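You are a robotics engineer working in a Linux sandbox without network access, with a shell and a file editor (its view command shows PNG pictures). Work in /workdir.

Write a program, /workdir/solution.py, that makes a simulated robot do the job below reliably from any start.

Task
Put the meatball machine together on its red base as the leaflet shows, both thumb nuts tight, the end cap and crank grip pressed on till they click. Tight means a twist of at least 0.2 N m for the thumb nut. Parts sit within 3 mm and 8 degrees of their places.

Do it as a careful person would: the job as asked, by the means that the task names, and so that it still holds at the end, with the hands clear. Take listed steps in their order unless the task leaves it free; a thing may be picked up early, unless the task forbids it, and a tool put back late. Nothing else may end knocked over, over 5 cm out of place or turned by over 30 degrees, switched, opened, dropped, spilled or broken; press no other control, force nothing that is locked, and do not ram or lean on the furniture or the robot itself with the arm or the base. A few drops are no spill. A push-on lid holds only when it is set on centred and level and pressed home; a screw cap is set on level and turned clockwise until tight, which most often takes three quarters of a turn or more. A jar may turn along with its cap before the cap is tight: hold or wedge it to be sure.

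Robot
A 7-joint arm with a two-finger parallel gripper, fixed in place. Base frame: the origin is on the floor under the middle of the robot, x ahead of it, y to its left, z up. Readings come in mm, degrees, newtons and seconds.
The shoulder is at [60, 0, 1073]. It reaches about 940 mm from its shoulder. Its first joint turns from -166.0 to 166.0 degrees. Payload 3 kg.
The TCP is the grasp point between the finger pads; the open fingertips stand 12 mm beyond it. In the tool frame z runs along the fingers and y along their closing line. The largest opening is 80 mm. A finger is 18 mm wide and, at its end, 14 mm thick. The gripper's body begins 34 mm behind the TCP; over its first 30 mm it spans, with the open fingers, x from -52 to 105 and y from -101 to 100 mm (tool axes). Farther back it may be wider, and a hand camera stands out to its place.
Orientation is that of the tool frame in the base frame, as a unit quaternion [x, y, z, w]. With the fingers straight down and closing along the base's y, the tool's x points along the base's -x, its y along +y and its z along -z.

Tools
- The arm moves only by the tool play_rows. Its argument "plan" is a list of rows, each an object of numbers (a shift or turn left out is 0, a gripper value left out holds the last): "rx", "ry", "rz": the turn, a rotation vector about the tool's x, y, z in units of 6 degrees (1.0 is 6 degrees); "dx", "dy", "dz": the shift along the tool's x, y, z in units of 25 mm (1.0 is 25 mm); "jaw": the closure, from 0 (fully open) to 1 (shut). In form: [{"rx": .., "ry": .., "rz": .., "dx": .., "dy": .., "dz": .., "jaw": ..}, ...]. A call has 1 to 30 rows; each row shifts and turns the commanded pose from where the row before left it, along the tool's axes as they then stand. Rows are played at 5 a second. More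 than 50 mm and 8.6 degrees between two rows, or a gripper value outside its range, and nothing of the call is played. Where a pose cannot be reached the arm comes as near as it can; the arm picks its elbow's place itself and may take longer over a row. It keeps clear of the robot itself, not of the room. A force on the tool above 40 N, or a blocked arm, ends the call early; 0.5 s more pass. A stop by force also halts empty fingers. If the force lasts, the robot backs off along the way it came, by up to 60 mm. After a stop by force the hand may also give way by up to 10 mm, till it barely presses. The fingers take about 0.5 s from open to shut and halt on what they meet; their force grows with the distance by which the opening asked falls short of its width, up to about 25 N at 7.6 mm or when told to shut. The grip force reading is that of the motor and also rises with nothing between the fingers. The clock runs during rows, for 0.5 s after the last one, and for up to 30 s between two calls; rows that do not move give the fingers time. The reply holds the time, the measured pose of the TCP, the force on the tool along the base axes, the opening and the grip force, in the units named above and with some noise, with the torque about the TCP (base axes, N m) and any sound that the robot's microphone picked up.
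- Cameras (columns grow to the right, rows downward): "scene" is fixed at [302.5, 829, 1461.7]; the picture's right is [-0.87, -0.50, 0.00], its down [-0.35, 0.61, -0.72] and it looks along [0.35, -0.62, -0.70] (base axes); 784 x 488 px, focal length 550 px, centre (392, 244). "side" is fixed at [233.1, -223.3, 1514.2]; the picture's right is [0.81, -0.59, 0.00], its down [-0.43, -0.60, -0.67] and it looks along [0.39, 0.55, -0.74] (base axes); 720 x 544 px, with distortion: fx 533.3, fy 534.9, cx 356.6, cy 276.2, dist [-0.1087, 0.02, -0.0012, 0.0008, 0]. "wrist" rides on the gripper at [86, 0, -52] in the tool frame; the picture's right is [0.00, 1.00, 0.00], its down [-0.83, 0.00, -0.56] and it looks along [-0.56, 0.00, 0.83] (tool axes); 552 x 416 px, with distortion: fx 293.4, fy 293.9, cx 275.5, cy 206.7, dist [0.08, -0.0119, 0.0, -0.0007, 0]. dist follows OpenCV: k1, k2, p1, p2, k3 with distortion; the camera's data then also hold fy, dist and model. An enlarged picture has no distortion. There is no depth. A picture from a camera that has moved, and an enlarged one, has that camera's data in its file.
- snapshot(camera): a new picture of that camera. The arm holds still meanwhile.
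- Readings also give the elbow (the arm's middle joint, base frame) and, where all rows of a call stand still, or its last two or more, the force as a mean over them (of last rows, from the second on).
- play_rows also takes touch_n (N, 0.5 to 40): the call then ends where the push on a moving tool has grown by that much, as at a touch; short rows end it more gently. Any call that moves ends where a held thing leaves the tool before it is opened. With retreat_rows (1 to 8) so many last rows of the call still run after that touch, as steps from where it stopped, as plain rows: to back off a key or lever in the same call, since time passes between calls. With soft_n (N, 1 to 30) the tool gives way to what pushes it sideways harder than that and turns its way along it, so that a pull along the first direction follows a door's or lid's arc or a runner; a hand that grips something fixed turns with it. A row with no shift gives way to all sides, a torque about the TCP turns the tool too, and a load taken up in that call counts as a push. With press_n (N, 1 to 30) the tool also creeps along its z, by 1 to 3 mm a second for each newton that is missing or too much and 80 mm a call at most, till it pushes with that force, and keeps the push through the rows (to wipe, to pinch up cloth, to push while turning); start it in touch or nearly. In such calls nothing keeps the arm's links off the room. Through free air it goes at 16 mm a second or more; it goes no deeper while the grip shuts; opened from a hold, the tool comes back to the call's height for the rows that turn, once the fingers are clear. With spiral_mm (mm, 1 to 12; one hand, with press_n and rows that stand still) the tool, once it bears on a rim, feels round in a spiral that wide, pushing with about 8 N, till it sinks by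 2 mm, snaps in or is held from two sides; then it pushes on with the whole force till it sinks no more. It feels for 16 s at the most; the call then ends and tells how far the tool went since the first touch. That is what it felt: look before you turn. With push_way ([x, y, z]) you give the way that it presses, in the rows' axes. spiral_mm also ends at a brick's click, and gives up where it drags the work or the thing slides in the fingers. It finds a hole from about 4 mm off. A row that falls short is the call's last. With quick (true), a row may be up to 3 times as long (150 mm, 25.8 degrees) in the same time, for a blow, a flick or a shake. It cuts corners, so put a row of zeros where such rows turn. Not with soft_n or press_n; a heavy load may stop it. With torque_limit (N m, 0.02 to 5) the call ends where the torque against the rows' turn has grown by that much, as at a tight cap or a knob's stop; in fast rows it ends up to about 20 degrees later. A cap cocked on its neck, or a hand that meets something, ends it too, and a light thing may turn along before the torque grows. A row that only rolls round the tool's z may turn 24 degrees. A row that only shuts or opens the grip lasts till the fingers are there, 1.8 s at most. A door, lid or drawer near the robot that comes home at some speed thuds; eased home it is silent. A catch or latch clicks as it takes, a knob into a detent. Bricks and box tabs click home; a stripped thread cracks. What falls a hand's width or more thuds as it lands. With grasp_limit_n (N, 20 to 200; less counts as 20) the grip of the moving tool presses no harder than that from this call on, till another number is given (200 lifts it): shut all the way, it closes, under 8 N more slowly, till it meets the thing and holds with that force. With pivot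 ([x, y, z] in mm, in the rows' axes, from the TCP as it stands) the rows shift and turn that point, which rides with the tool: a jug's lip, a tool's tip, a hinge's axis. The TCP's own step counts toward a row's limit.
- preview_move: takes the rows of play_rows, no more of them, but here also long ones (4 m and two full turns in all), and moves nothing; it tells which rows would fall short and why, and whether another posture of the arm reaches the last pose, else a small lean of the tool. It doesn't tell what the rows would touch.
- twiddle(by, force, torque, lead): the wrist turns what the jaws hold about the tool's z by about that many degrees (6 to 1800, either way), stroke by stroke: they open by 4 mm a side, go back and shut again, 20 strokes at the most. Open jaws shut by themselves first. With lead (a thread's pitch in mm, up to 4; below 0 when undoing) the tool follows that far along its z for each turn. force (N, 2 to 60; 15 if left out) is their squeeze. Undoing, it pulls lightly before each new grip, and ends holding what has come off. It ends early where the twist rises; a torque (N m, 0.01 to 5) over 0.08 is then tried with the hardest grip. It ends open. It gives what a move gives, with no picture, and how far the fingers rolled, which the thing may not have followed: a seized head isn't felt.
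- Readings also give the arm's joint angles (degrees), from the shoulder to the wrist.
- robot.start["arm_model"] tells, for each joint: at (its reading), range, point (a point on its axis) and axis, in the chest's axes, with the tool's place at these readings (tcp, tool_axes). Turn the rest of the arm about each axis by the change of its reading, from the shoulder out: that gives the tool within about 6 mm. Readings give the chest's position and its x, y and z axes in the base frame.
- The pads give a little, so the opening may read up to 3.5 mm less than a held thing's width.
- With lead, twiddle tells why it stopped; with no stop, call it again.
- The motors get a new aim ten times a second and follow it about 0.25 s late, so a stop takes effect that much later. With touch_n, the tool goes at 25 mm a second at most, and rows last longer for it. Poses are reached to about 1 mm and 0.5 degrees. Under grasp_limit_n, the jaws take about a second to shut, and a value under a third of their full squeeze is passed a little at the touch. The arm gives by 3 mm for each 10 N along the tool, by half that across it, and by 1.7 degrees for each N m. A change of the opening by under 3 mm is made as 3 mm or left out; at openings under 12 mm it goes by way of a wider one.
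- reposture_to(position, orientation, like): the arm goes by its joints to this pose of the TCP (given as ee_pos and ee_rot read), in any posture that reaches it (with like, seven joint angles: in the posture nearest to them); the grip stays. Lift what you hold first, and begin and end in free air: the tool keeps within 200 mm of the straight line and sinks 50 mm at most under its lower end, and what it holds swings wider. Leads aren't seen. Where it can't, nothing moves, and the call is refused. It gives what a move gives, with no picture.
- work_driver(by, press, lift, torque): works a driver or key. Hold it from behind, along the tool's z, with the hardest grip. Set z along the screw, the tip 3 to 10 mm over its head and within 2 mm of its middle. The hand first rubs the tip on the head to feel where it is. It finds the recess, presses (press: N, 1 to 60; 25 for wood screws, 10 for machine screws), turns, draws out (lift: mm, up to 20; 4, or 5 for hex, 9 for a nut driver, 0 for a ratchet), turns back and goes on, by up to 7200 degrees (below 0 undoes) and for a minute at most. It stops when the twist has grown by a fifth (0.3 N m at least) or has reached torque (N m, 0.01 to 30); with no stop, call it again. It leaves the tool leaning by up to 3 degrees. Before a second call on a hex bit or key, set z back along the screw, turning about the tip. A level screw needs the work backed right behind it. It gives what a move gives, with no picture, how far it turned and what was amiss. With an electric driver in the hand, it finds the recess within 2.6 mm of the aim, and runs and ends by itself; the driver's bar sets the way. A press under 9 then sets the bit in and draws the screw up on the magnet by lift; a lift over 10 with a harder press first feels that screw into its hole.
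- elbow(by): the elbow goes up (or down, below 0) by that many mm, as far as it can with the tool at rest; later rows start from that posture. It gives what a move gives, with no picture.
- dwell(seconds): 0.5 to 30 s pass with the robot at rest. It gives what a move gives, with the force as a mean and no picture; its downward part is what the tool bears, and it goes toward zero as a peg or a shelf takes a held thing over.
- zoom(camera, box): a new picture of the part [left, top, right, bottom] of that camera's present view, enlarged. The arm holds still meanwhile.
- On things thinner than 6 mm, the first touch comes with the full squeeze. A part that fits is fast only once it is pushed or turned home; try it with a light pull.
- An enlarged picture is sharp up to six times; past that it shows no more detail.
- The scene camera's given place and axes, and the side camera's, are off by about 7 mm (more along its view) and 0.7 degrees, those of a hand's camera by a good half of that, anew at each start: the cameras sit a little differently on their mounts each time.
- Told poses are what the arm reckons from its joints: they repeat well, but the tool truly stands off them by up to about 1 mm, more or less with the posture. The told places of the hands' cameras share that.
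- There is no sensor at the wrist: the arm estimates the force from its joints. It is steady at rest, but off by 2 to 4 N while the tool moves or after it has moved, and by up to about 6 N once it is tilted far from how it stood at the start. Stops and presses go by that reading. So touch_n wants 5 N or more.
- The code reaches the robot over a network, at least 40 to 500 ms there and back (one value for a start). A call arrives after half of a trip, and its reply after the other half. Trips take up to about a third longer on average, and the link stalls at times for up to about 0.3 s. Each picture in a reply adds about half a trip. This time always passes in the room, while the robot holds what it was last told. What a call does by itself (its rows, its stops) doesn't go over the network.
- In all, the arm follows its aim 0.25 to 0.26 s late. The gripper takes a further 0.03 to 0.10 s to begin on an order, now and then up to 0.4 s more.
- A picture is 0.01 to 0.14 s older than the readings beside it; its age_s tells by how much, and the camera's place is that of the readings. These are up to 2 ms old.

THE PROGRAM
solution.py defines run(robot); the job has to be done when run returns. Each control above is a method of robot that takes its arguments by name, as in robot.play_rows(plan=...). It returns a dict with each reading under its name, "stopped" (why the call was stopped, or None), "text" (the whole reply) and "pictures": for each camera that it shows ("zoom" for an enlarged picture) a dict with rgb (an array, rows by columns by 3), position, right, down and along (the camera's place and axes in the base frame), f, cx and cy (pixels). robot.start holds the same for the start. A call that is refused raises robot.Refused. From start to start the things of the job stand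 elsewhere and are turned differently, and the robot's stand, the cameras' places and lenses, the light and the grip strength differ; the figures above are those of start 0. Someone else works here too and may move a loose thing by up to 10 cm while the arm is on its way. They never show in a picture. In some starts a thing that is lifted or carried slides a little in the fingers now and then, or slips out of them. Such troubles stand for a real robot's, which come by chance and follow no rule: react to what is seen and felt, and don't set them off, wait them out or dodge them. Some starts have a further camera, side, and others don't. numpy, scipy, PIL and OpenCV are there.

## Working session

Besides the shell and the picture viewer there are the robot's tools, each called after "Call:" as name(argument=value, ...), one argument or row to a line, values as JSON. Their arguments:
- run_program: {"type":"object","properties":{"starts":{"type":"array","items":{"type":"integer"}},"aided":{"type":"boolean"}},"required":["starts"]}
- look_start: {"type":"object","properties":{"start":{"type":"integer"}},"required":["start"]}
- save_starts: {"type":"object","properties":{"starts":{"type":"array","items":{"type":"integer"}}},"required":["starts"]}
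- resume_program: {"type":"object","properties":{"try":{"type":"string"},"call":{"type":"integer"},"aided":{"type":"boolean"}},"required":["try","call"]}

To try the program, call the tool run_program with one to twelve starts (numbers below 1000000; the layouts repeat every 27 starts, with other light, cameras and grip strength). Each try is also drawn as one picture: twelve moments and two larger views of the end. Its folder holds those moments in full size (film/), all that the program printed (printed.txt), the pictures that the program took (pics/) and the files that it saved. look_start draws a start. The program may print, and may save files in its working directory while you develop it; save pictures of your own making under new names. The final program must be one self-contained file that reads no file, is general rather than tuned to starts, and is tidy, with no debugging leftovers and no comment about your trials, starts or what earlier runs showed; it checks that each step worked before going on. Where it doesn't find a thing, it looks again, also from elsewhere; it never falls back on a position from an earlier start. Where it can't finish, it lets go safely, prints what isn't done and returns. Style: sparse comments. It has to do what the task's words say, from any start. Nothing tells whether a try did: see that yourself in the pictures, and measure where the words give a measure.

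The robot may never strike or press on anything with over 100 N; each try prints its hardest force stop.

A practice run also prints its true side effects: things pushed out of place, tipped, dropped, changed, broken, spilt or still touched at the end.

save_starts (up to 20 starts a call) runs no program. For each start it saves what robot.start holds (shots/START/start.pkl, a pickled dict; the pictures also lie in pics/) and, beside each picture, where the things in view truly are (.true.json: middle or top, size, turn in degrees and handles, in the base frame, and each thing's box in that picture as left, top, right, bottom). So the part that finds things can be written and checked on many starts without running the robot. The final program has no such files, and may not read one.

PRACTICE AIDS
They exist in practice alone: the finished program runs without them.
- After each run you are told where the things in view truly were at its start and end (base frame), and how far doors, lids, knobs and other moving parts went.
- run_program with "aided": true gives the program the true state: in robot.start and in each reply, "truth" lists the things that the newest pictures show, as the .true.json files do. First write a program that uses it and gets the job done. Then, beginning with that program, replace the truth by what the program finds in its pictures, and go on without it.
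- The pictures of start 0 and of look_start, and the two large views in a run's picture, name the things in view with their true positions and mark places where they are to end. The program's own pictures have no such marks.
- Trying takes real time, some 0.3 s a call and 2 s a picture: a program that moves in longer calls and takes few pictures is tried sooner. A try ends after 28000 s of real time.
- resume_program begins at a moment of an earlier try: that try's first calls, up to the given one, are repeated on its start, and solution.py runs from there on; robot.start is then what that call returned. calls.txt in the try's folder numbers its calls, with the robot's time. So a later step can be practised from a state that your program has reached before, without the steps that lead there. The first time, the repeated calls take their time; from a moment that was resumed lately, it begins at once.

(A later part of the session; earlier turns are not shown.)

```bash
cd /workdir; cat dev/p3_view.py dev/p4a_base.py dev/p4b_fit.py dev/p4c_search.py
```

```text
# ---------------------------------------------------------------- fitting shapes to pictures

class Mount:
    """How a camera really sits, relative to its told pose."""

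    def __init__(self):
        self.fix = np.eye(4)


class View:
    def __init__(self, picture, mount):
        self.mount = mount
        axes = np.array([picture['right'], picture['down'], picture['along']], float).T
        self.told = frame(Rotation.from_matrix(axes).as_matrix(), picture['position'])
        self.focal = np.array([picture['f'], picture.get('fy', picture['f'])], float)
        self.centre = np.array([picture['cx'], picture['cy']], float)
        self.rgb = np.ascontiguousarray(picture['rgb'][..., :3])
        if 'dist' in picture:
            matrix = np.array([[self.focal[0], 0, self.centre[0]], [0, self.focal[1], self.centre[1]], [0, 0, 1]])
            self.rgb = cv2.undistort(self.rgb, matrix, np.array(picture['dist'], float))
        self.size = np.array(self.rgb.shape[1::-1])
        self.blockers = []
        image = np.log(cv2.GaussianBlur(self.rgb.astype(np.float32), (0, 0), 0.8) + 25)
        self.slopes = [cv2.Sobel(image, -1, 1 - k, k, ksize=3) / 8 for k in (0, 1)]
        self.grain = max(0.002, float(np.percentile(np.linalg.norm(self.slopes[0], axis=2), 40)))

    @property
    def pose(self):
        return self.told @ self.mount.fix

    def project(self, points):
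        q = apply(inv(self.pose), points)
        return q[..., :2] / np.maximum(q[..., 2:], 1) * self.focal + self.centre, q[..., 2]

    def inside(self, uv, margin=2):
        return np.all((uv > margin) & (uv < self.size - 1 - margin), -1)

    def ray(self, uv):
        xy = (np.asarray(uv, float) - self.centre) / self.focal
        return np.concatenate([xy, np.ones_like(xy[..., :1])], -1) @ self.pose[:3, :3].T

    def onto(self, uv, height):
        rays = self.ray(uv)
        return self.pose[:3, 3] + rays * ((height - self.pose[2, 3]) / rays[..., 2:])

    def masked(self):
        """Which pixels the fingers cover."""
        mask = np.zeros(self.rgb.shape[:2], np.uint8)
        for shape, pose in self.blockers:
            for solid in shape.solids:
                uv = self.project(apply(pose, list(itertools.product(*zip(solid.lo, solid.hi)))))[0]
                cv2.fillConvexPoly(mask, cv2.convexHull(np.round(uv).astype(np.int32)), 1)
        return cv2.dilate(mask, np.ones((9, 9), np.uint8))

    def outline(self, shape, pose, step, blockers=()):
        """The visible edge points of a shape: in space, in the picture, and their normals there."""
        eye = self.pose[:3, 3]
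        own_eye = apply(inv(pose), eye)
        points, tangents = shape.edges(own_eye, step)
        uv, depth = self.project(apply(pose, points))
        keep = np.flatnonzero(self.inside(uv) & (depth > 10))
        keep = keep[~shape.hides(points[keep], own_eye)]
        points, tangents, uv = apply(pose, points[keep]), tangents[keep] @ pose[:3, :3].T, uv[keep]
        keep = np.linalg.norm(np.cross(tangents, unit(points - eye)), axis=1) > 0.3
        for other, where in (*blockers, *self.blockers):
            keep[keep] = ~other.hides(apply(inv(where), points[keep]), apply(inv(where), eye))
        points, uv = points[keep], uv[keep]
        along = unit(self.project(points + 0.1 * tangents[keep])[0] - uv)
        return points, uv, along[:, ::-1] * (1, -1)

    def contrast(self, uv, normals, offsets):
        """How sharply the picture changes across each edge, at some offsets along its normal."""
        at = (uv[:, None] + normals[:, None] * offsets[:, None]).astype(np.float32)
        gx, gy = (cv2.remap(s, at, None, cv2.INTER_LINEAR) for s in self.slopes)
        nx, ny = normals[:, 0, None, None], normals[:, 1, None, None]
        across = np.linalg.norm(gx * nx + gy * ny, axis=2)
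        return np.maximum(across - np.linalg.norm(gx * ny - gy * nx, axis=2), 0)

    def match(self, uv, normals, reach):
        """For each edge point the offsets in pixels to the clearest edges near it, and their clearness."""
        stride = max(1.0, reach / 30)
        offsets = np.arange(-math.ceil(reach / stride) - 1, math.ceil(reach / stride) + 2) * stride
        g = self.contrast(uv, normals, offsets)
        left, mid, right = g[:, :-2], g[:, 1:-1], g[:, 2:]
        clear = self.clearness(mid) * (mid >= left) * (mid > right)
        pick = np.arange(len(uv))[:, None], np.argsort(-clear, 1)[:, :4]
        nudge = 0.5 * (left[pick] - right[pick]) / np.minimum(left[pick] - 2 * mid[pick] + right[pick], -1e-9)
        return offsets[1:-1][pick[1]] + stride * np.clip(nudge, -0.5, 0.5), clear[pick]

    def clearness(self, contrast):
        return np.clip((contrast - 1.5 * self.grain) / (contrast + 3 * self.grain + 0.01), 0, 1)

    def evidence(self, items, reach, blockers=()):
        """Rows of: an edge point, the way in which it is measured, its length, and four misses in mm with their clearness."""
        rows = [np.zeros((0, 15))]
        for k, (shape, pose) in enumerate(items):
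            step = float(np.clip(round(shape.reach / 14), 1, 3))
            points, uv, normals = self.outline(shape, pose, step, (*items[:k], *items[k + 1:], *blockers))
            if len(points):
                q = apply(inv(self.pose), points)
                scale = self.focal[0] / q[:, 2:]
                offsets, clear = self.match(uv, normals, max(2.0, reach * np.median(scale)))
                ways = np.c_[normals, -np.sum(normals * q[:, :2], 1) / q[:, 2]] @ self.pose[:3, :3].T
                rows.append(np.c_[points, ways, np.full(len(q), step), offsets / scale, clear])
        return np.concatenate(rows)


def tints(rgb):
    """How red, how brassy and how blue each pixel is."""
    r, g, b = np.moveaxis(np.log(rgb.astype(np.float32) + 6), -1, 0)
    return r - np.maximum(g, b), np.minimum(r, g) - b, b - r


def find_base(views):
    """A rough pose of the red base, from where the pictures show it and the blue board around it."""
    cell = 5
    x, y = np.meshgrid(np.arange(-700, 1300, cell), np.arange(-1200, 1200, cell))
    grid = np.dstack([x, y, np.full(x.shape, BOARD_HEIGHT + 8)])
    red, blue = np.zeros((2, *x.shape), np.float32)
    for view in views:
        uv, depth = view.project(grid)
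        redness, _, blueness = tints(cv2.remap(view.rgb, uv.astype(np.float32), None, cv2.INTER_LINEAR))
        seen = view.inside(uv) & (depth > 50)
        red += seen * (redness > 0.5)
        blue += seen * (blueness > 0.33)
    red, blue = np.sqrt(red), np.sqrt(blue)
    patch = np.dstack(np.meshgrid(*[np.arange(-430, 431, cell)] * 2, [0]))
    best = (0, None)
    for yaw in range(0, 360, 3):
        pose = turn(EZ, yaw)
        p = apply(inv(pose), patch)
        plinth, board = (np.all((p > s.lo)[..., :2] & (p < s.hi)[..., :2], -1).astype(np.float32) for s in (BASE, BOARD))
        score = (np.maximum(cv2.filter2D(red - blue, -1, plinth / plinth.sum()), 0)
                 * cv2.filter2D(blue, -1, board / board.sum()) * (grid @ pose[:3, 1] > 0))
        at = np.unravel_index(score.argmax(), score.shape)
        if score[at] > best[0]:
            best = score[at], shift(x[at], y[at], BOARD_HEIGHT) @ pose
    return best[1] if best[0] > 0.2 else None


def agreement(rows, moved, slack):
    """How well each edge point agrees with each of its matches, once it has moved so far along its way."""
    return rows[:, 11:15] / (1 + ((rows[:, 7:11] - moved[..., None]) / slack) ** 2) ** 2


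def descend(rows, jac, prior, state, step, slacks):
    """Robust least squares for a step in the state, with the matches chosen anew in each round."""
    for slack in slacks:
        agree = agreement(rows, jac @ step, slack)
        pick = np.arange(len(rows)), agree.argmax(1)
        weight = agree[pick] * rows[:, 6] / (0.3 + 2 * slack ** 2)
        step = np.linalg.solve(np.diag(prior) + jac.T @ (jac * weight[:, None]),
                               jac.T @ (weight * rows[:, 7:11][pick]) - prior * state)
    return step


def sweep(rows, ways, spread, slack):
    """The shift within twice the spread with which most edges agree."""
    keep = slice(None, None, len(rows) // 500 + 1)
    counts = np.minimum(2 * np.array(spread) // slack, 7).astype(int)
    shifts = np.array(list(itertools.product(*(np.arange(-n, n + 1) * 2 * s / max(n, 1) for n, s in zip(counts, spread)))))
    score = agreement(rows[keep].astype(np.float32), (shifts @ ways[keep].T).astype(np.float32), slack).max(2) @ rows[keep, 6]
    return shifts[np.argmax(score * (1 - 0.02 * np.sum((shifts / spread) ** 2, 1)))]


def fit(items, views, spread, blockers=(), axes=None, play=0.5, fine=0.35):
    """The move that lays the edges of some shapes, as one body, on those in the pictures.

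    spread is the expected error, in degrees about and mm along the axes; each view may be off by play mm."""
    axes = items[0][1] @ shift(items[0][0].middle) if axes is None else axes
    prior = 1 / np.r_[np.radians(spread[:3]), spread[3:], [play] * (3 * len(views))] ** 2
    state, move = np.zeros(len(prior)), np.eye(4)
    coarse = max(1.0, 0.35 * max(spread[3:]))
    passes = ((2.5 * max(1.5, *spread[3:]), coarse, 0.7 * coarse), (2.5 * coarse, coarse, 1.5 * fine), (5 * fine, 2 * fine, fine))
    for number, (reach, first, last) in enumerate(passes):
        found = [view.evidence([(shape, shift(off) @ move @ pose) for shape, pose in items], reach, blockers)
                 for view, off in zip(views, state[6:].reshape(-1, 3))]
        rows = np.concatenate(found)
        if len(rows) < 5:
            break
        ways, owner = rows[:, 3:6], np.repeat(np.eye(len(views)), [len(f) for f in found], 0)
        jac = np.c_[np.cross(rows[:, :3] - apply(move, axes[:3, 3]), ways) @ axes[:3, :3], ways @ axes[:3, :3],
                    (owner[:, :, None] * ways[:, None]).reshape(len(rows), -1)]
        step = np.zeros(len(prior))
        if number == 0:
            step[3:6] = sweep(rows, jac[:, 3:6], spread[3:], coarse)
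        state += descend(rows, jac, prior, state, step, np.geomspace(first, last, 8))
        move = axes @ shift(state[3:6]) @ spin(state[:3]) @ inv(axes)
    return move


def calibrate(items, views, mount):
    """Fits the poses of some shapes together with the camera's seat on the hand."""
    poses = [pose for _, pose in items]
    first_view = 6 + 6 * len(items)
    prior = 1 / np.r_[[0.01] * 3, [5] * 3, ([0.1] * 3 + [30] * 3) * len(items), [0.35] * (3 * len(views))] ** 2
    state = np.zeros(len(prior))
    for number, slack in enumerate((2, 1, 0.6, 0.4)):
        found, jacs = [], []
        for i, view in enumerate(views):
            off = shift(state[first_view + 3 * i:][:3])
            placed = [(shape, off @ pose) for (shape, _), pose in zip(items, poses)]
            move = np.eye(4)
            if number == 0:
                axes = frame(view.pose[:3, :3], poses[0][:3, 3])
                move = fit(placed, [view], (0.5, 0.5, 1, 5, 5, 2), axes=axes, fine=0.6)
            for k, (shape, pose) in enumerate(placed):
                rows = view.evidence([(shape, move @ pose)], 2.5 * slack, placed[:k] + placed[k + 1:])
                points, ways = rows[:, :3], rows[:, 3:6]
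                if number == 0:
                    rows[:, 11:15] = agreement(rows, np.zeros(1), 0.7)
                    rows[:, 7:11] += np.sum(ways * (points - apply(inv(move), points)), 1, keepdims=True)
                seen, jac = ways @ view.pose[:3, :3], np.zeros((len(rows), len(prior)))
                jac[:, :6] = -np.c_[np.cross(apply(inv(view.pose), points), seen), seen]
                jac[:, 6 + 6 * k:12 + 6 * k] = np.c_[np.cross(points - pose[:3, 3], ways), ways]
                jac[:, first_view + 3 * i:first_view + 3 * i + 3] = ways
                found.append(rows)
                jacs.append(jac)
        step = descend(np.concatenate(found), np.concatenate(jacs), prior, state, 0 * state,
                       np.geomspace(10 if number == 0 else slack, 0.6 * slack, 8))
        state += step
        mount.fix = mount.fix @ shift(step[3:6]) @ spin(step[:3])
        poses = [shift(d[3:]) @ about(pose[:3, 3], spin(d[:3])) @ pose
                 for pose, d in zip(poses, step[6:first_view].reshape(-1, 6))]
    return poses


def support(shape, pose, views, blockers=(), slack=1.0):
    """How much of a shape's outline the pictures show: as a share, and the length in view in mm."""
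    shown = length = 0
    for view in views:
        rows = view.evidence([(shape, pose)], 2 * slack, blockers)
        if len(rows) > 3:
            step = descend(rows, rows[:, 3:6], np.full(3, 4.0), np.zeros(3), np.zeros(3), [slack] * 3)
            shown += agreement(rows, rows[:, 3:6] @ step, slack).max(1) @ rows[:, 6]
            length += rows[:, 6].sum()
    return shown / max(length, 1), length


# ---------------------------------------------------------------- finding loose parts

def has_colour(rgb, colour):
    red, brass, blue = tints(rgb)
    if colour == 'red':
        return red > 0.6
    if colour == 'brass':
        return (brass > 0.25) & (red < 0.6)
    plain = (red < 0.3) & (brass < 0.3) & (blue < 0.3)
    return plain & (rgb.max(-1) < 95) if colour == 'black' else plain


def colour_share(shape, pose, views, colour, blockers):
    shares = [np.ones(1, bool)]
    for view in views:
        eye, points = view.pose[:3, 3], shape.skin()[::len(shape.skin()) // 120 + 1]
        points = points[np.sum(shape.normals(points) * unit(apply(inv(pose), eye) - points), 1) > 0.4]
        points = apply(pose, points)
        for other, where in ((shape, pose), *blockers, *view.blockers):
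            points = points[~other.hides(apply(inv(where), points), apply(inv(where), eye))]
        uv = view.project(points)[0]
        u, v = np.round(uv[view.inside(uv)]).astype(int).T
        shares.append(has_colour(view.rgb[v, u], colour))
    return np.concatenate(shares).mean()


def quality(kind, pose, views, blockers):
    """How well the pictures bear out that a part is there; about 0.6 when it is, under 0.35 when it isn't."""
    shape = SHAPES[kind]
    share, length = support(shape, pose, views, blockers)
    tint = colour_share(shape, pose, views, COLOURS.get(kind, 'plain'), blockers)
    return share * min(1, tint / (0.15 if kind == 'barrel' else 0.4)) * length / (length + 0.3 * shape.reach)


def polish(kind, pose, views, blockers, spread=(8, 8, 8, 2, 2, 2), twins=False):
    """Fits a part, and with twins also the poses that look much like it. Returns the quality and the pose."""
    shape = SHAPES[kind]

    def fitted(start):
        pose = fit([(shape, start)], views, spread, blockers) @ start
        return quality(kind, pose, views, blockers), pose

    best = fitted(pose)
    if twins and best[0] > 0.25:
        turns = [turn(EX, 180)] * (kind not in REVERSIBLE) + [turn(axis, 12) for axis in (EX, EY, -EX, -EY)]
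        turns += [turn(EZ, roll) for roll in {'feed spindle': range(45, 360, 45), 'die plate': (30, 60)}.get(kind, ())]
        for twin in turns:
            other = fitted(best[1] @ about(shape.middle, twin))
            best = other if other[0] > best[0] + 0.005 else best
    return best


class Chart:
    """A view's edges by direction, blurred, and without those of the things that are known."""
    BINS, GRID, PAD = 12, 1.5, 90

    def __init__(self, view, distance):
        self.view = view
        self.scale = min(1, distance / view.focal[0] / self.GRID)
        gx, gy = view.slopes
        a, b = np.sum(gx * gx - gy * gy, 2), np.sum(2 * gx * gy, 2)
        power = np.hypot(a, b) + 1e-12
        clear = view.clearness(np.sqrt(power)) / power ** 2
        spread = cv2.getStructuringElement(cv2.MORPH_ELLIPSE, (2 * round(0.7 / self.scale) + 1,) * 2)
        maps = []
        for double in np.arange(self.BINS) * 2 * np.pi / self.BINS:
            along = np.maximum(a * math.cos(double) + b * math.sin(double), 0) ** 2 * clear
            small = cv2.resize(cv2.dilate(along, spread), None, fx=self.scale, fy=self.scale, interpolation=cv2.INTER_AREA)
            maps.append(cv2.GaussianBlur(small, (0, 0), 0.7))
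        maps = np.array(maps)
        maps = np.maximum(maps - 0.7 * cv2.GaussianBlur(maps.mean(0), (0, 0), 4), 0)
        self.maps = np.pad((maps * 255).astype(np.uint8), ((0, 0), (self.PAD,) * 2, (self.PAD,) * 2))
        self.open = np.pad(1 - cv2.resize(view.masked(), maps.shape[:0:-1], interpolation=cv2.INTER_NEAREST), self.PAD)
        self.maps *= self.open
        self.coloured = self.maps

    def favour(self, colour):
        """Weighs the edges by whether that colour lies next to them."""
        mask = has_colour(self.view.rgb, colour).astype(np.float32)
        if colour == 'plain':
            mask += 0.5 * (tints(self.view.rgb)[2] >= 0.3)
        mask = cv2.resize(mask, None, fx=self.scale, fy=self.scale, interpolation=cv2.INTER_AREA)
        self.coloured = (self.maps * np.pad(cv2.dilate(mask, np.ones((5, 5), np.uint8)), self.PAD)).astype(np.uint8)

    def pixels(self, points):
        return (self.view.project(points)[0] + 0.5) * self.scale - 0.5 + self.PAD

    def bins(self, along):
        return np.round(np.arctan2(along[..., 0], -along[..., 1]) / np.pi * self.BINS).astype(int) % self.BINS

    def cover(self, shape, pose, image):
        points = apply(pose, shape.skin())
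        points = points[self.view.project(points)[1] > 10]
        if len(points):
            size = 2 * math.ceil(1.5 * self.scale * self.view.focal[0] / self.view.project(points)[1].min()) + 1
            u, v = np.clip(np.round(self.pixels(points)).astype(int), 0, np.array(image.shape[::-1]) - 1).T
            mask = np.zeros_like(image)
            mask[v, u] = 1
            image[cv2.dilate(mask, np.ones((size, size), np.uint8)) > 0] = 0

    def explain(self, shape, pose, solid=True):
        """Takes a thing's edges out, and dims what else its picture covers."""
        if solid:
            bare = np.ones_like(self.open)
            self.cover(shape, pose, bare)
            self.maps[:, bare == 0] = self.maps[:, bare == 0] * 0.6
        _, uv, normals = self.view.outline(shape, pose, 1.5)
        for (u, v), k in zip(np.round(uv * self.scale).astype(int) + self.PAD, self.bins(normals[:, ::-1] * (1, -1))):
            self.maps[np.arange(k - 2, k + 3) % self.BINS, v - 2:v + 3, u - 2:u + 3] = 0

    def holds(self, point, margin):
        uv = np.round(self.pixels(point)).astype(int)
        return self.view.inside(self.view.project(point)[0], margin / self.scale) and self.open[uv[1], uv[0]]

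    def patch(self, places):
        uv = np.round(self.pixels(places)).astype(int)
        return uv, uv.min(0), np.ptp(uv, axis=0) + 1

    def busy(self, places):
        _, (u, v), (w, h) = self.patch(places)
        return np.count_nonzero(self.coloured[:, v:v + h, u:u + w].max(0) > 90)

    def scores(self, shape, rests, places):
        """For each way of resting and each place, how much of the shape's outline is there."""
        middle = places.mean(0)
        eyes = unit(self.view.pose[:3, 3] - middle) @ rests[:, :3, :3]
        sketch = np.array([shape.sketch(eye) for eye in eyes]) @ rests[:, None, :3, :3].transpose(0, 1, 3, 2)
        points = sketch[:, 0] + rests[:, None, :3, 3] + middle
        at = self.pixels(points)
        bins = self.bins(self.pixels(points + 0.1 * sketch[:, 1]) - at)
        uv, corner, size = self.patch(places)
        windows = np.lib.stride_tricks.sliding_window_view(self.coloured, size[::-1], (1, 2))
        at = np.clip(np.round(at - self.pixels(middle) + corner).astype(int), 0, np.array(windows.shape[2:0:-1]) - 1)
        sums = np.array([windows[k, p[:, 1], p[:, 0]].sum(0, dtype=np.uint16).ravel() for k, p in zip(bins, at)])
        return sums[:, (uv - corner) @ (1, size[0])] * np.float32(1 / 255 / at.shape[1])


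@functools.cache
def rests_of(kind, usual):
    """Ways in which a part may lie, as poses with its middle over the origin and its lowest point at zero."""
    shape, (tilts, rolls) = SHAPES[kind], RESTS[kind][not usual]
    rests = []
    for tilt, roll in itertools.product(tilts, rolls):
        if tilt == 0 and roll and kind not in FLAT:
            continue
        count = shape.reach * (math.sin(math.radians(tilt)) if kind in ROUND else 1)
        for yaw in np.linspace(0, 360, max(1, round(count)), endpoint=False):
            pose = turn(EZ, yaw) @ turn(EY, tilt) @ turn(EX if kind in FLAT else EZ, roll) @ shift(-shape.middle)
            rests.append(shift(0, 0, -apply(pose, shape.skin())[:, 2].min()) @ pose)
    return np.array(rests)


def candidates(kind, rests, charts, cells, count):
    """The likeliest poses of a part in some cells, each given as the places in it."""
    found = []
    for chart in charts:
        chart.favour(COLOURS.get(kind, 'plain'))
    for places in cells:
        middle = places.mean(0)
        seeing = sorted((c for c in charts if c.holds(middle, 5)), key=lambda c: np.linalg.norm(c.view.pose[:3, 3] - middle))[:4]
        if sum(c.busy(places) > 15 for c in seeing) < max(2, len(seeing) - 1):
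            continue
        for stance in np.unique(np.round(rests[:, 2, 2])):
            some = rests[np.round(rests[:, 2, 2]) == stance]
            score = sum(c.scores(SHAPES[kind], some, places) for c in seeing) / (len(seeing) + 0.3)
            rest, place = np.unravel_index(score.argmax(), score.shape)
            found.append((score[rest, place], shift(places[place]) @ some[rest]))
    return sorted(found, key=lambda f: -f[0])[:count]


def seek(world, names, views, cells):
    """Looks for parts, the plainest to see first, and enters those that are found in the world."""
    middle = np.mean([c[0] for c in cells], 0)
    charts = [Chart(v, min(np.linalg.norm(v.pose[:3, 3] - middle), 1.2 * (v.pose[2, 3] - middle[2]))) for v in views]
    for chart in charts:
        chart.explain(BOARD, world.base, False)
        for shape, pose in world.things():
            chart.explain(shape, pose, shape is not HOLDERS)
    for usual, count, enough in ((True, 5, 0.45), (False, 8, 0.4), (False, 16, 0.33)):
        for name in sorted(names, key=lambda n: list(RESTS).index(kind_of(n))):
            if name in world.poses:
                continue
            kind, things = kind_of(name), world.things()
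            rests = rests_of(kind, True) if usual else np.concatenate([rests_of(kind, True), rests_of(kind, False)])
            starts = [pose for _, pose in candidates(kind, rests, charts, cells, count)]
            starts += [world.base @ shift(HOMES[kind]) @ turn(EZ, roll) for roll in RESTS[kind][0][1] if kind in HOMES]
            tried = [polish(kind, pose, views, things) for pose in starts]
            tried = [t for t in tried if world.has_room_for(SHAPES[kind], t[1])]
            if tried:
                worth, pose = polish(kind, max(tried, key=lambda t: t[0])[1], views, things, twins=True)
                if worth > enough and world.has_room_for(SHAPES[kind], pose):
                    upturned = kind in REVERSIBLE and pose[2, 2] < -0.2
                    world.poses[name] = pose @ about(SHAPES[kind].middle, turn(EX, 180 * upturned))
                    for chart in charts:
                        chart.explain(SHAPES[kind], pose, True)


def cells_over(base, lo, hi, heights=range(-10, 15, 4), size=60):
    block = np.array(list(itertools.product(*[np.arange(0, size, 2.5)] * 2, heights)))
    return [apply(base, block + (x, y, 0)) for x in np.arange(lo[0], hi[0], size) for y in np.arange(lo[1], hi[1], size)]
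```

```bash
cd /workdir; cat dev/p5_kin.py dev/p6_world.py dev/p6b_plan.py
```

```text
# ---------------------------------------------------------------- the arm's geometry

class Kinematics:
    REST = np.array([0.0, 10, 0, 110, 0, 65, -45])

    def __init__(self, start):
        model = start['arm_model']
        chest = frame(np.array(start['chest axes']).T, start['chest position'])
        self.zero = np.array(model['at'], float)
        self.low, self.high = np.array(model['range'], float).T
        self.points = apply(chest, model['point'])
        self.axes = unit(model['axis']) @ chest[:3, :3].T
        self.tool = chest @ frame(Rotation.from_matrix(np.array(model['tool_axes']).T).as_matrix(), model['tcp'])
        self.shoulder = self.points[0]
        cross = np.array([np.cross(np.eye(3), a) for a in self.axes])
        self.twist = np.zeros((2, 7, 4, 4))
        for k, rot in enumerate((cross, cross @ cross)):
            self.twist[k, :, :3, :3] = rot
            self.twist[k, :, :3, 3] = -np.einsum('nij,nj->ni', rot, self.points)

    def links(self, q):
        """How far each link is moved from where it stood at the start."""
        a = np.radians(q - self.zero)[:, None, None]
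        moves = np.eye(4) + np.sin(a) * self.twist[0] + (1 - np.cos(a)) * self.twist[1]
        for i in range(1, 7):
            moves[i] = moves[i - 1] @ moves[i]
        return moves

    def forward(self, q):
        return self.links(q)[6] @ self.tool

    def joints(self, moves):
        return (np.einsum('nij,nj->ni', moves[:, :3, :3], self.points) + moves[:, :3, 3],
                np.einsum('nij,nj->ni', moves[:, :3, :3], self.axes))

    def solve(self, goal, seed, relax=0.0, margin=4, rounds=40):
        """Joint angles for a tool pose, or None. With relax the spare freedom goes toward an easy posture."""
        low, high = self.low + margin, self.high - margin
        q = np.clip(seed, low, high)
        for i in range(rounds):
            moves = self.links(q)
            pose = moves[6] @ self.tool
            miss = np.r_[goal[:3, 3] - pose[:3, 3], 300 * cv2.Rodrigues(goal[:3, :3] @ pose[:3, :3].T)[0].ravel()]
            size = np.linalg.norm(miss)
            if size < 0.3 and (not relax or i > 12):
                return q
            points, axes = self.joints(moves)
            jac = np.r_[np.cross(axes, pose[:3, 3] - points).T, 300 * axes.T] * (np.pi / 180)
            miss *= min(1, 150 / max(size, 1e-9))
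            drift = np.zeros(7)
            if relax and i < 12:
                drift = relax * (self.REST - q) * (0, 0, 1, 0, 0.3, 0, 0)
                drift += 3 * relax * (np.maximum(low + 15 - q, 0) - np.maximum(q - high + 15, 0))
            for _ in range(2):
                step = drift + jac.T @ np.linalg.solve(jac @ jac.T + (0.002 + size * 0.004) * np.eye(6), miss - jac @ drift)
                stuck = ((q <= low) & (step < 0)) | ((q >= high) & (step > 0))
                if not stuck.any():
                    break
                jac, drift = jac * ~stuck, drift * ~stuck
            q = np.clip(q + step, low, high)
        return None

    def may_reach(self, goal):
        wrist = goal[:3, 3] - 207 * goal[:3, 2] - self.shoulder
        along = wrist @ goal[:3, 2]
        return math.hypot(along, math.sqrt(wrist @ wrist - along ** 2) - 88) < 716

    def postures(self, goal):
        """Elbow-up postures that reach a tool pose, the easiest first."""
        if not self.may_reach(goal):
            return []
        wrist, found = goal[:3, 3] - 207 * goal[:3, 2] - self.shoulder, []
        for roll in (0, 110, -110):
            seed = self.REST.copy()
            seed[0], seed[4] = math.degrees(math.atan2(wrist[1], wrist[0])), roll
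            pose = self.forward(seed)
            spare = heading(inv(pose) @ swing(goal[:3, 2], pose[:3, 2]) @ goal)
            seed[6] += wrap(spare * np.sign(self.axes[6] @ self.tool[:3, 2]))
            q = self.solve(goal, seed, relax=0.6)
            if q is not None and abs(q[2]) < 75 and not any(np.abs(q - p).max() < 25 for p in found):
                found.append(q)
                if self.strain(q) < 1:
                    break
        return sorted(found, key=self.strain)

    def swivels(self, goal, q):
        """Other postures for the same tool pose, with the elbow ever farther to either side."""
        ends = {1: q, -1: q}
        for _, side in itertools.product(range(5), ends):
            if ends[side] is not None:
                ends[side] = self.solve(goal, ends[side] + (0, 0, 22 * side, 0, 0, 0, 0))
                if ends[side] is not None:
                    yield ends[side]

    def strain(self, q):
        near = np.maximum(0, 1 - np.minimum(q - self.low, self.high - q) / 25)
        return (q[2] / 60) ** 2 + (q[4] / 120) ** 2 + 3 * np.sum(near ** 2) + 3 * max(0, 1 - (q[3] - 25) / 25) ** 2


# ---------------------------------------------------------------- what is where, and what would collide

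HAND = Shape([Block((-23, -103, -112), (23, 103, -34)), Block((-32, -60, -112), (32, 60, -62)),
              Block((-53, -18, -86), (-29, 18, -47)), Block((75, -15, -87), (107, 15, -50)),
              Block((20, -6, -100), (80, 6, -65)), Block((-25, -92, -155), (25, 106, -112)), rod(46, -265, -112)])
# Balls that cover the forearm: how far back from the wrist, how far aside, and the radius.
FOREARM = np.array([(0, -8, 54), (0, 35, 54), (0, 78, 56), (60, 82, 46), (120, 72, 44), (175, 30, 58), (230, 0, 62),
                    (300, 0, 65), (390, 0, 80)])


@functools.cache
def fingers(opening):
    def pair(x, near, far, z0, z1):
        near, far = opening / 2 + near, opening / 2 + far
        return Block((-x, near, z0), (x, far, z1)), Block((-x, -far, z0), (x, -near, z1))
    return Shape([*pair(9, 0, 14.6, -9, 12), *pair(10, 7, 21, -17, -9), *pair(10.5, 11, 27, -34, -17)])


def corners(shape):
    if 'corners' not in shape.cache:
        shape.cache['corners'] = np.array([c for s in shape.solids for c in itertools.product(*zip(s.lo, s.hi))])
    return shape.cache['corners']


class World:
    def __init__(self, base):
        self.base = base
        self.poses = {}
        self.fitted = []
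        self.clutter = np.zeros((0, 3))
        self.rim = np.concatenate([p for p, _ in BOARD.solids[0].creases(3) if p[:, 2].min() == 0])

    def seat(self, name):
        return self.base @ shift(STEPS[name].seat)

    def before(self, name):
        """The world as it will be when this part's turn comes."""
        future = copy.copy(self)
        future.fitted = list(STEPS)[:list(STEPS).index(name)]
        future.poses = {**self.poses, **{other: self.seat(other) for other in future.fitted if other not in self.fitted}}
        return future

    def loose(self):
        return [name for name in self.poses if name not in self.fitted]

    def machine(self):
        return [(BASE, self.base)] + [(shape_of(name), self.poses[name]) for name in self.fitted]

    def things(self, skip=()):
        fixed = [(BASE, self.base), (HOLDERS, self.base)]
        return fixed + [(shape_of(name), pose) for name, pose in self.poses.items() if name not in skip]

    def cloud(self, skip=()):
        return np.concatenate([apply(pose, shape.skin()) for shape, pose in self.things(skip)]
                              + [apply(self.base, self.rim), self.clutter])

    def height(self, points):
        """How far points are above the board or, beside it, the table."""
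        p = apply(inv(self.base), points)
        return p[..., 2] + 10 * np.any((p[..., :2] < BOARD.lo[:2]) | (p[..., :2] > BOARD.hi[:2]), -1)

    def has_room_for(self, shape, pose):
        """Whether a part can be there: neither sunk into anything nor afloat."""
        skin = apply(pose, shape.skin())
        rooms = [other.nearest(apply(inv(where), skin), 10) for other, where in self.things()]
        inside = sum(np.mean(other.distance(apply(inv(where), skin)) < 0) for other, where in self.things())
        return inside < 0.2 and -6 < min(*rooms, self.height(skin).min()) < 4

    def hand_room(self, cloud, tool, opening, cap):
        local = apply(inv(tool), cloud)
        for shape in (fingers(round(opening)), HAND):
            cap = min(shape.nearest(local, cap), self.height(apply(tool, corners(shape))).min())
        return cap

    def part_room(self, cloud, shape, pose, cap):
        return min(shape.nearest(apply(inv(pose), cloud), cap), self.height(apply(pose, shape.skin())).min())

    def arm_room(self, cloud, kinematics, q):
        points, axes = kinematics.joints(kinematics.links(q))
        back = axes[4] * np.sign(axes[4] @ (points[3] - points[5]))
        balls, radii = points[5] + FOREARM[:, :2] @ (back, axes[5]), FOREARM[:, 2]
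        near = within(cloud, balls.min(0) - 110, balls.max(0) + 110)
        apart = np.linalg.norm(near[:, None] - balls, axis=2).min(0, initial=110)
        return np.min(np.minimum(apart, self.height(balls)) - radii)


def kind_of(name):
    return name.rstrip('12 ')


def shape_of(name):
    return SHAPES[kind_of(name)]


def leaflet_points(base, views):
    """Points on the card that leans behind the board, found by its red drawings; if it isn't, on where it may stand."""
    spots = np.c_[np.r_[RED_DRAWINGS, RED_DRAWINGS + (-40, 35)], np.zeros(2 * len(RED_DRAWINGS))]
    reds = [cv2.GaussianBlur((tints(v.rgb)[0] > 0.3).astype(np.float32), (0, 0), v.focal[0] / 70) for v in views]
    lean, pose = turn(EX, 60), base @ shift(0, 220, -6)
    for scale in (1, 0.1):
        places = scale * np.array(list(itertools.product(range(-300, 301, 6), range(-100, 121, 5), [0])))
        found = []
        for yaw in scale * np.arange(-30, 31, 2):
            points = apply(pose, places[:, None] + apply(turn(EZ, yaw) @ lean, spots))
            seen = np.mean([cv2.remap(red, v.project(points)[0].astype(np.float32), None, cv2.INTER_LINEAR)
                            for red, v in zip(reds, views)], 0)
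            score = seen @ np.repeat((1, -1), len(RED_DRAWINGS)) / len(RED_DRAWINGS)
            found.append((score.max(), pose @ shift(places[score.argmax()]) @ turn(EZ, yaw)))
        score, pose = max(found, key=lambda f: f[0])
    pose, half = (pose, 214) if score > 0.08 else (base @ shift(0, 170, -6), 380)
    return apply(pose @ lean, list(itertools.product(np.linspace(-half, half, 100), np.r_[-4:60:4, 60:305:8], [0])))


def cloth_points(base, views):
    """Points on any heap of red cloth beside the board."""
    cell, heights = 8, np.arange(-5, 160, 10)
    grid = np.stack(np.meshgrid(np.arange(-720, 720, cell), np.arange(-260, 400, cell), heights, indexing='ij'), -1)
    votes, against = np.zeros((2, *grid.shape[:3]))
    for view in views:
        red = cv2.morphologyEx((tints(view.rgb)[0] > 0.45).astype(np.uint8), cv2.MORPH_CLOSE, np.ones((15, 15), np.uint8))
        red = np.maximum(2 * view.masked(), red)
        uv, depth = view.project(apply(base, grid))
        seen = view.inside(uv) & (depth > 50)
        value = red[tuple(np.where(seen, uv[..., k], 0).astype(int) for k in (1, 0))]
        votes += seen & (value == 1)
        against += seen & (value == 0)
    solid = (votes > 0) & (against == 0)
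    foot = solid[..., 0] & np.any(np.abs(grid[:, :, 0, :2] - BOARD.middle[:2]) > (BOARD.hi - BOARD.middle)[:2] - 20, -1)
    foot = cv2.morphologyEx(foot.astype(np.uint8), cv2.MORPH_OPEN, np.ones((5, 5), np.uint8))
    solid &= (heights < 15 + 1.3 * cell * cv2.distanceTransform(foot, cv2.DIST_L2, 3)[..., None]) & (foot[..., None] > 0)
    inner = solid & np.roll(solid, -1, 2)
    for axis, step in itertools.product((0, 1), (1, -1)):
        inner &= np.roll(solid, step, axis)
    return apply(base, grid[solid & ~inner])


# ---------------------------------------------------------------- choosing a grip

Grip = collections.namedtuple('Grip', 'cost pose width')
Stand = collections.namedtuple('Stand', 'cost tool opening posture')
Plan = collections.namedtuple('Plan', 'cost name grip pick lift goal final')
APPROACH = 85


@functools.cache
def grips(kind):
    """Poses of the tool in a part's frame that hold it, the soundest first."""
    shape, found = SHAPES[kind], []
    for width, (x0, x1), (z0, z1), cost, at, tilts in STRIPS[kind]:
        strip = np.array(list(itertools.product(np.arange(x0, x1 + 1, 2), [0], np.arange(z0, z1 + 0.1, 0.5))))
        heights = np.arange(z1 + 5.5, z0 + 1, -max(1.5, (z1 - z0) / (3 if cost else 5)))
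        for tilt, x, z in itertools.product(tilts, np.linspace(x0, x1, 1 + (x1 - x0) // 15), heights):
            for spot in [(0, 0, 2)] + [(0, 0, 7), (4, 0, 7), (-4, 0, 7)] * (abs(tilt) > 20):
                pose = shift(x, 0, z) @ DOWN @ turn(EY, tilt) @ shift(-np.array(spot))
                p = apply(inv(pose), strip)
                touch = strip[(np.abs(p[:, 0]) < 8.5) & (p[:, 2] > -8) & (p[:, 2] < 12.01), 2]
                length = np.ptp(touch) if len(touch) else 0
                if length < min(4.5, z1 - z0):
                    continue
                pose = at @ pose
                skin = apply(inv(pose), shape.skin())
                if HAND.nearest(skin, 4) < 3 or fingers(math.ceil(width + 1.5)).nearest(skin, 1) < -0.4:
                    continue
                lever = np.linalg.norm(np.cross(apply(pose, spot) - BALANCE.get(kind, shape.middle), pose[:3, 1]))
                found.append(Grip(cost + min(abs(tilt), 90) / 40 + 8 / length + lever / 40 + 0.1 * (spot[2] > 2), pose, width))
    return sorted(found, key=lambda grip: grip.cost)


def likenesses(kind):
    """The turns about its axis after which a part can be held, and put in its place, just the same."""
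    count = {'crank': 1, 'carrier plate': 2, 'bridge bar': 2}.get(kind, 24)
    return np.array([turn(EZ, 360 * i / count) for i in range(count)])


class Site:
    """A place where a part is to be taken up or set down, with the hand's best stand there for each grip."""

    def __init__(self, world, kinematics, name, pose, lift, taking, skip=()):
        self.world, self.kinematics, self.name, self.pose, self.taking = world, kinematics, name, pose, taking
        cloud = world.cloud((name, *skip))
        self.cloud = cloud[(np.linalg.norm(cloud - pose[:3, 3], axis=1) < 330) & (world.height(cloud) > 2)]
        self.own = apply(pose, shape_of(name).skin())
        self.lift = np.outer(np.linspace(0, 1, 2 + int(np.linalg.norm(lift) / 14))[1:], lift)
        self.known = {}

    def stand(self, grip, turns):
        key = grip.pose.tobytes(), turns.tobytes()
            self.known[key] = self.reach(self.openings(self.pose @ turns @ grip.pose, grip.width))

    def path(self, tool):
        """The shifts of the hand that must be free, the farthest last."""
        return np.r_[self.lift, np.outer((12, 25, 45, APPROACH), -tool[:3, 2])] if self.taking else self.lift

    def openings(self, tools, width):
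        """The tool poses that leave room for the hand, each with its cost and the opening."""
        outline = np.r_[corners(HAND), corners(fingers(round(width)))]
        tools = tools[tools[:, 2, 2] < -0.15]
        heights = self.world.height(outline @ tools[:, :3, :3].transpose(0, 2, 1) + tools[:, None, :3, 3])
        for tool in filter(self.kinematics.may_reach, tools[heights.min(1, initial=9) > 1.2]):
            points, shifts = apply(inv(tool), self.cloud), np.r_[[(0, 0, 0)], self.path(tool)] @ tool[:3, :3]

            def swept(shape, cap, points=points, shifts=shifts):
                near = within(points, shape.lo - cap + shifts.min(0), shape.hi + cap + shifts.max(0))
                cap = shape.nearest(near, cap)
                return cap if cap < 1.2 else shape.nearest((near - shifts[1:, None]).reshape(-1, 3), cap)

            body = swept(HAND, 9) - 1
            for spare, loss in ((14, 0), (8, 0.5), (5, 2)) * int(body > 1.2):
                opening = min(80, max(13, round(width + spare)))
                room = min(swept(fingers(opening), body), 2 * self.world.height(apply(tool, corners(fingers(opening)))).min() - 1)
                if room > 1.2 and swept(fingers(opening), 1, apply(inv(tool), self.own), np.outer((0, 6, 12, 20, 30), -EZ)) > 0.5:
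                    yield (8 - room) ** 2 / 20 + loss + (angle(tool[:3, 2], -EZ) / 55) ** 3, tool, opening
                    if room > 4:
                        break

    def reach(self, options):
        arm, best = self.kinematics, None
        for cost, tool, opening in sorted(options, key=lambda option: option[0]):
            if best and cost >= best.cost - 0.2:
                break
            for first in arm.postures(tool):
                for q in itertools.chain([first], arm.swivels(tool, first)):
                    room = self.world.arm_room(self.cloud, arm, q)
                    far = arm.solve(shift(self.path(tool)[-1]) @ tool, q) if room > 5 else None
                    if far is not None and np.abs(far - q).max() < 50 and self.world.arm_room(self.cloud, arm, (q + far) / 2) > 5:
                        total = cost + max(arm.strain(q), arm.strain(far)) + max(0, 25 - room) / 8
                        if not best or total < best.cost:
                            best = Stand(total, tool, opening, far)
                    if room > 20:
                        break
        return best


class Planner:
    def __init__(self, world, kinematics):
        self.world, self.kinematics = world, kinematics

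    def way_out(self, name, skip=()):
        """The direction in which a part can be lifted clear, or None if another lies on it."""
        skin = apply(self.world.poses[name], shape_of(name).skin())

        def free(way, things):
            counts = np.array([[np.count_nonzero(shape.distance(apply(inv(pose), skin + way * d)) < 0)
                                for d in (0, 3, 6, 10, 14, 19, 25, 32, 40, 50)] for shape, pose in things] + [[0] * 10])
            return np.all(counts <= counts[:, :1] + 3)

        others = self.world.things((name, *skip))
        if free(EZ, others[2:]):
            return EZ
        ways = ((turn(EZ, azimuth) @ turn(EY, slope))[:3, 2] for slope in (20, 40) for azimuth in range(0, 360, 45))
        return next((way for way in ways if free(way, others)), None)

    def source(self, name, skip=()):
        way = self.way_out(name, skip)
        return None if way is None else Site(self.world, self.kinematics, name, self.world.poses[name], 50 * way, True, skip)

    def target(self, name, pose, final=False):
        """The site at which a part is set down; in the machine it comes down from above the tallest thing there."""
        tops = [apply(where, shape.hi)[2] for shape, where in self.world.machine()]
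        rise = max(tops) + 14 - pose[2, 3] if final else 60
        return Site(self.world, self.kinematics, name, pose, rise * EZ, False)

    def plan(self, source, target, final=False, square=False):
        """A grip with which a part can be taken from one site to another; with square it keeps its turn, up to right angles."""
        kind, best = kind_of(source.name), None
        turns = likenesses(kind)
        for grip in grips(kind):
            if best and grip.cost > best.grip.cost + 0.55 * (best.cost - best.grip.cost) - 0.1:
                break
            if max((site.pose @ turns @ grip.pose)[:, 2, 2].min() for site in (source, target)) > -0.15:
                continue
            for some in [turns[i::6] for i in range(6)] if square else [turns]:
                pick = source.stand(grip, some)
                place = pick and target.stand(grip, some)
                if place and (not best or grip.cost + pick.cost + place.cost < best.cost):
                    best = Plan(grip.cost + pick.cost + place.cost, source.name, grip, pick, source.lift[-1],
                                place.tool @ inv(grip.pose), final)
        return best

    def hardship(self, source):
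        """The cost of the easiest way to take a part up at all."""
        least = math.inf
        for grip in grips(kind_of(source.name)) if source else ():
            if grip.cost > 0.6 * least:
                break
            stand = source.stand(grip, likenesses(kind_of(source.name)))
            least = min(least, grip.cost + stand.cost) if stand else least
        return least

    def can_take(self, source):
        return self.hardship(source) < math.inf

    def shut_in(self):
        """The loose parts that will be hard to get at when their turn comes, and how hard."""
        near = [name for name in self.world.loose() if gap(self.world.poses[name], self.world.base)[0] < 260]
        planners = {name: Planner(self.world.before(name), self.kinematics) for name in near}
        costs = {name: planner.hardship(planner.source(name)) for name, planner in planners.items()}
        return {name: cost for name, cost in costs.items() if cost > 6}

    def free_spots(self, name, avoid):
        """Places on the board with much room around them and within easy reach, the best first."""
        spots = apply(self.world.base, list(itertools.product(range(-310, 311, 20), range(-150, 81, 20), [0])))
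        cloud = self.world.cloud((name,))[::7]
        cloud = np.r_[cloud[self.world.height(cloud) > 3], np.reshape(avoid, (-1, 3))]
        room = np.array([np.min(np.linalg.norm((cloud - spot)[:, :2], axis=1) - 0.3 * self.world.height(cloud)) for spot in spots])
        cost = np.abs(np.linalg.norm((spots - self.kinematics.shoulder)[:, :2], axis=1) - 560) / 150 - np.minimum(room, 80) / 25
        chosen = []
        for spot in spots[np.argsort(cost)]:
            if len(chosen) < 4 and all(np.linalg.norm(spot - other) > 70 for other in chosen):
                chosen.append(spot)
        return chosen

    def resting_poses(self, name, avoid=()):
        """Poses in which a part can be laid aside; lying, its top points toward the robot if it may."""
        kind, shape, cloud = kind_of(name), shape_of(name), self.world.cloud((name,))
        tilts = list(STANCES.get(kind, (0,)))
        tilts.sort(key=lambda tilt: abs(tilt - angle(self.world.poses[name][:3, 2], EZ)) > 70)
        spots = self.free_spots(name, avoid)
        for tilt in tilts:
            yaws = (0, 45, -45, 90, -90, 135, -135, 180) if tilt or kind in FLAT else (0,)
            for (_, yaw), (_, spot) in sorted(itertools.product(enumerate(yaws), enumerate(spots)), key=lambda p: p[0][0] + 3 * p[1][0]):
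                x, y, _ = self.kinematics.shoulder - spot
                pose = turn(EZ, math.degrees(math.atan2(y, x)) + yaw) @ turn(EY, tilt) @ shift(-shape.middle)
                pose = shift(spot - apply(pose, shape.skin())[:, 2].min() * EZ) @ pose
                if shape.nearest(apply(inv(pose), cloud), 10) > 8:
                    yield pose

    def lay_aside(self, source, onward=None, avoid=()):
        """A plan to put a part down on a free spot: if possible one from which it can be taken to the site onward."""
        name, spare = source.name, None
        for pose in itertools.islice(self.resting_poses(name, avoid), 14):
            if onward and spare and not self.plan(Site(self.world, self.kinematics, name, pose, 50 * EZ, True), onward):
                continue
            plan = self.plan(source, self.target(name, pose))
            if plan and (not onward or spare or self.plan(Site(self.world, self.kinematics, name, pose, 50 * EZ, True), onward)):
                return plan
            spare = spare or plan
        return spare

    def next_move(self, name):
        """The plan that takes a part to its goal or, failing that, one that makes way for such a plan."""
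        source, target = self.source(name), self.target(name, self.world.seat(name), True)
        if source:
            plan = kind_of(name) == 'die plate' and self.plan(source, target, True, True) or self.plan(source, target, True)
            plan = plan or self.can_take(source) and self.lay_aside(source, target)
            if plan:
                return plan
        skin = apply(self.world.poses[name], shape_of(name).skin())
        apart = {other: shape_of(other).nearest(apply(inv(self.world.poses[other]), skin), 130)
                 for other in self.world.loose() if other != name}
        near = sorted((other for other in apart if apart[other] < 130), key=apart.get)[:4]
        for some in [(other,) for other in near] + [tuple(near)] * (len(near) > 1):
            if self.can_take(self.source(name, some)):
                for other in some:
                    source = self.source(other)
                    plan = self.can_take(source) and self.lay_aside(source, avoid=skin[::20])
                    if plan:
                        return plan
        return None
```

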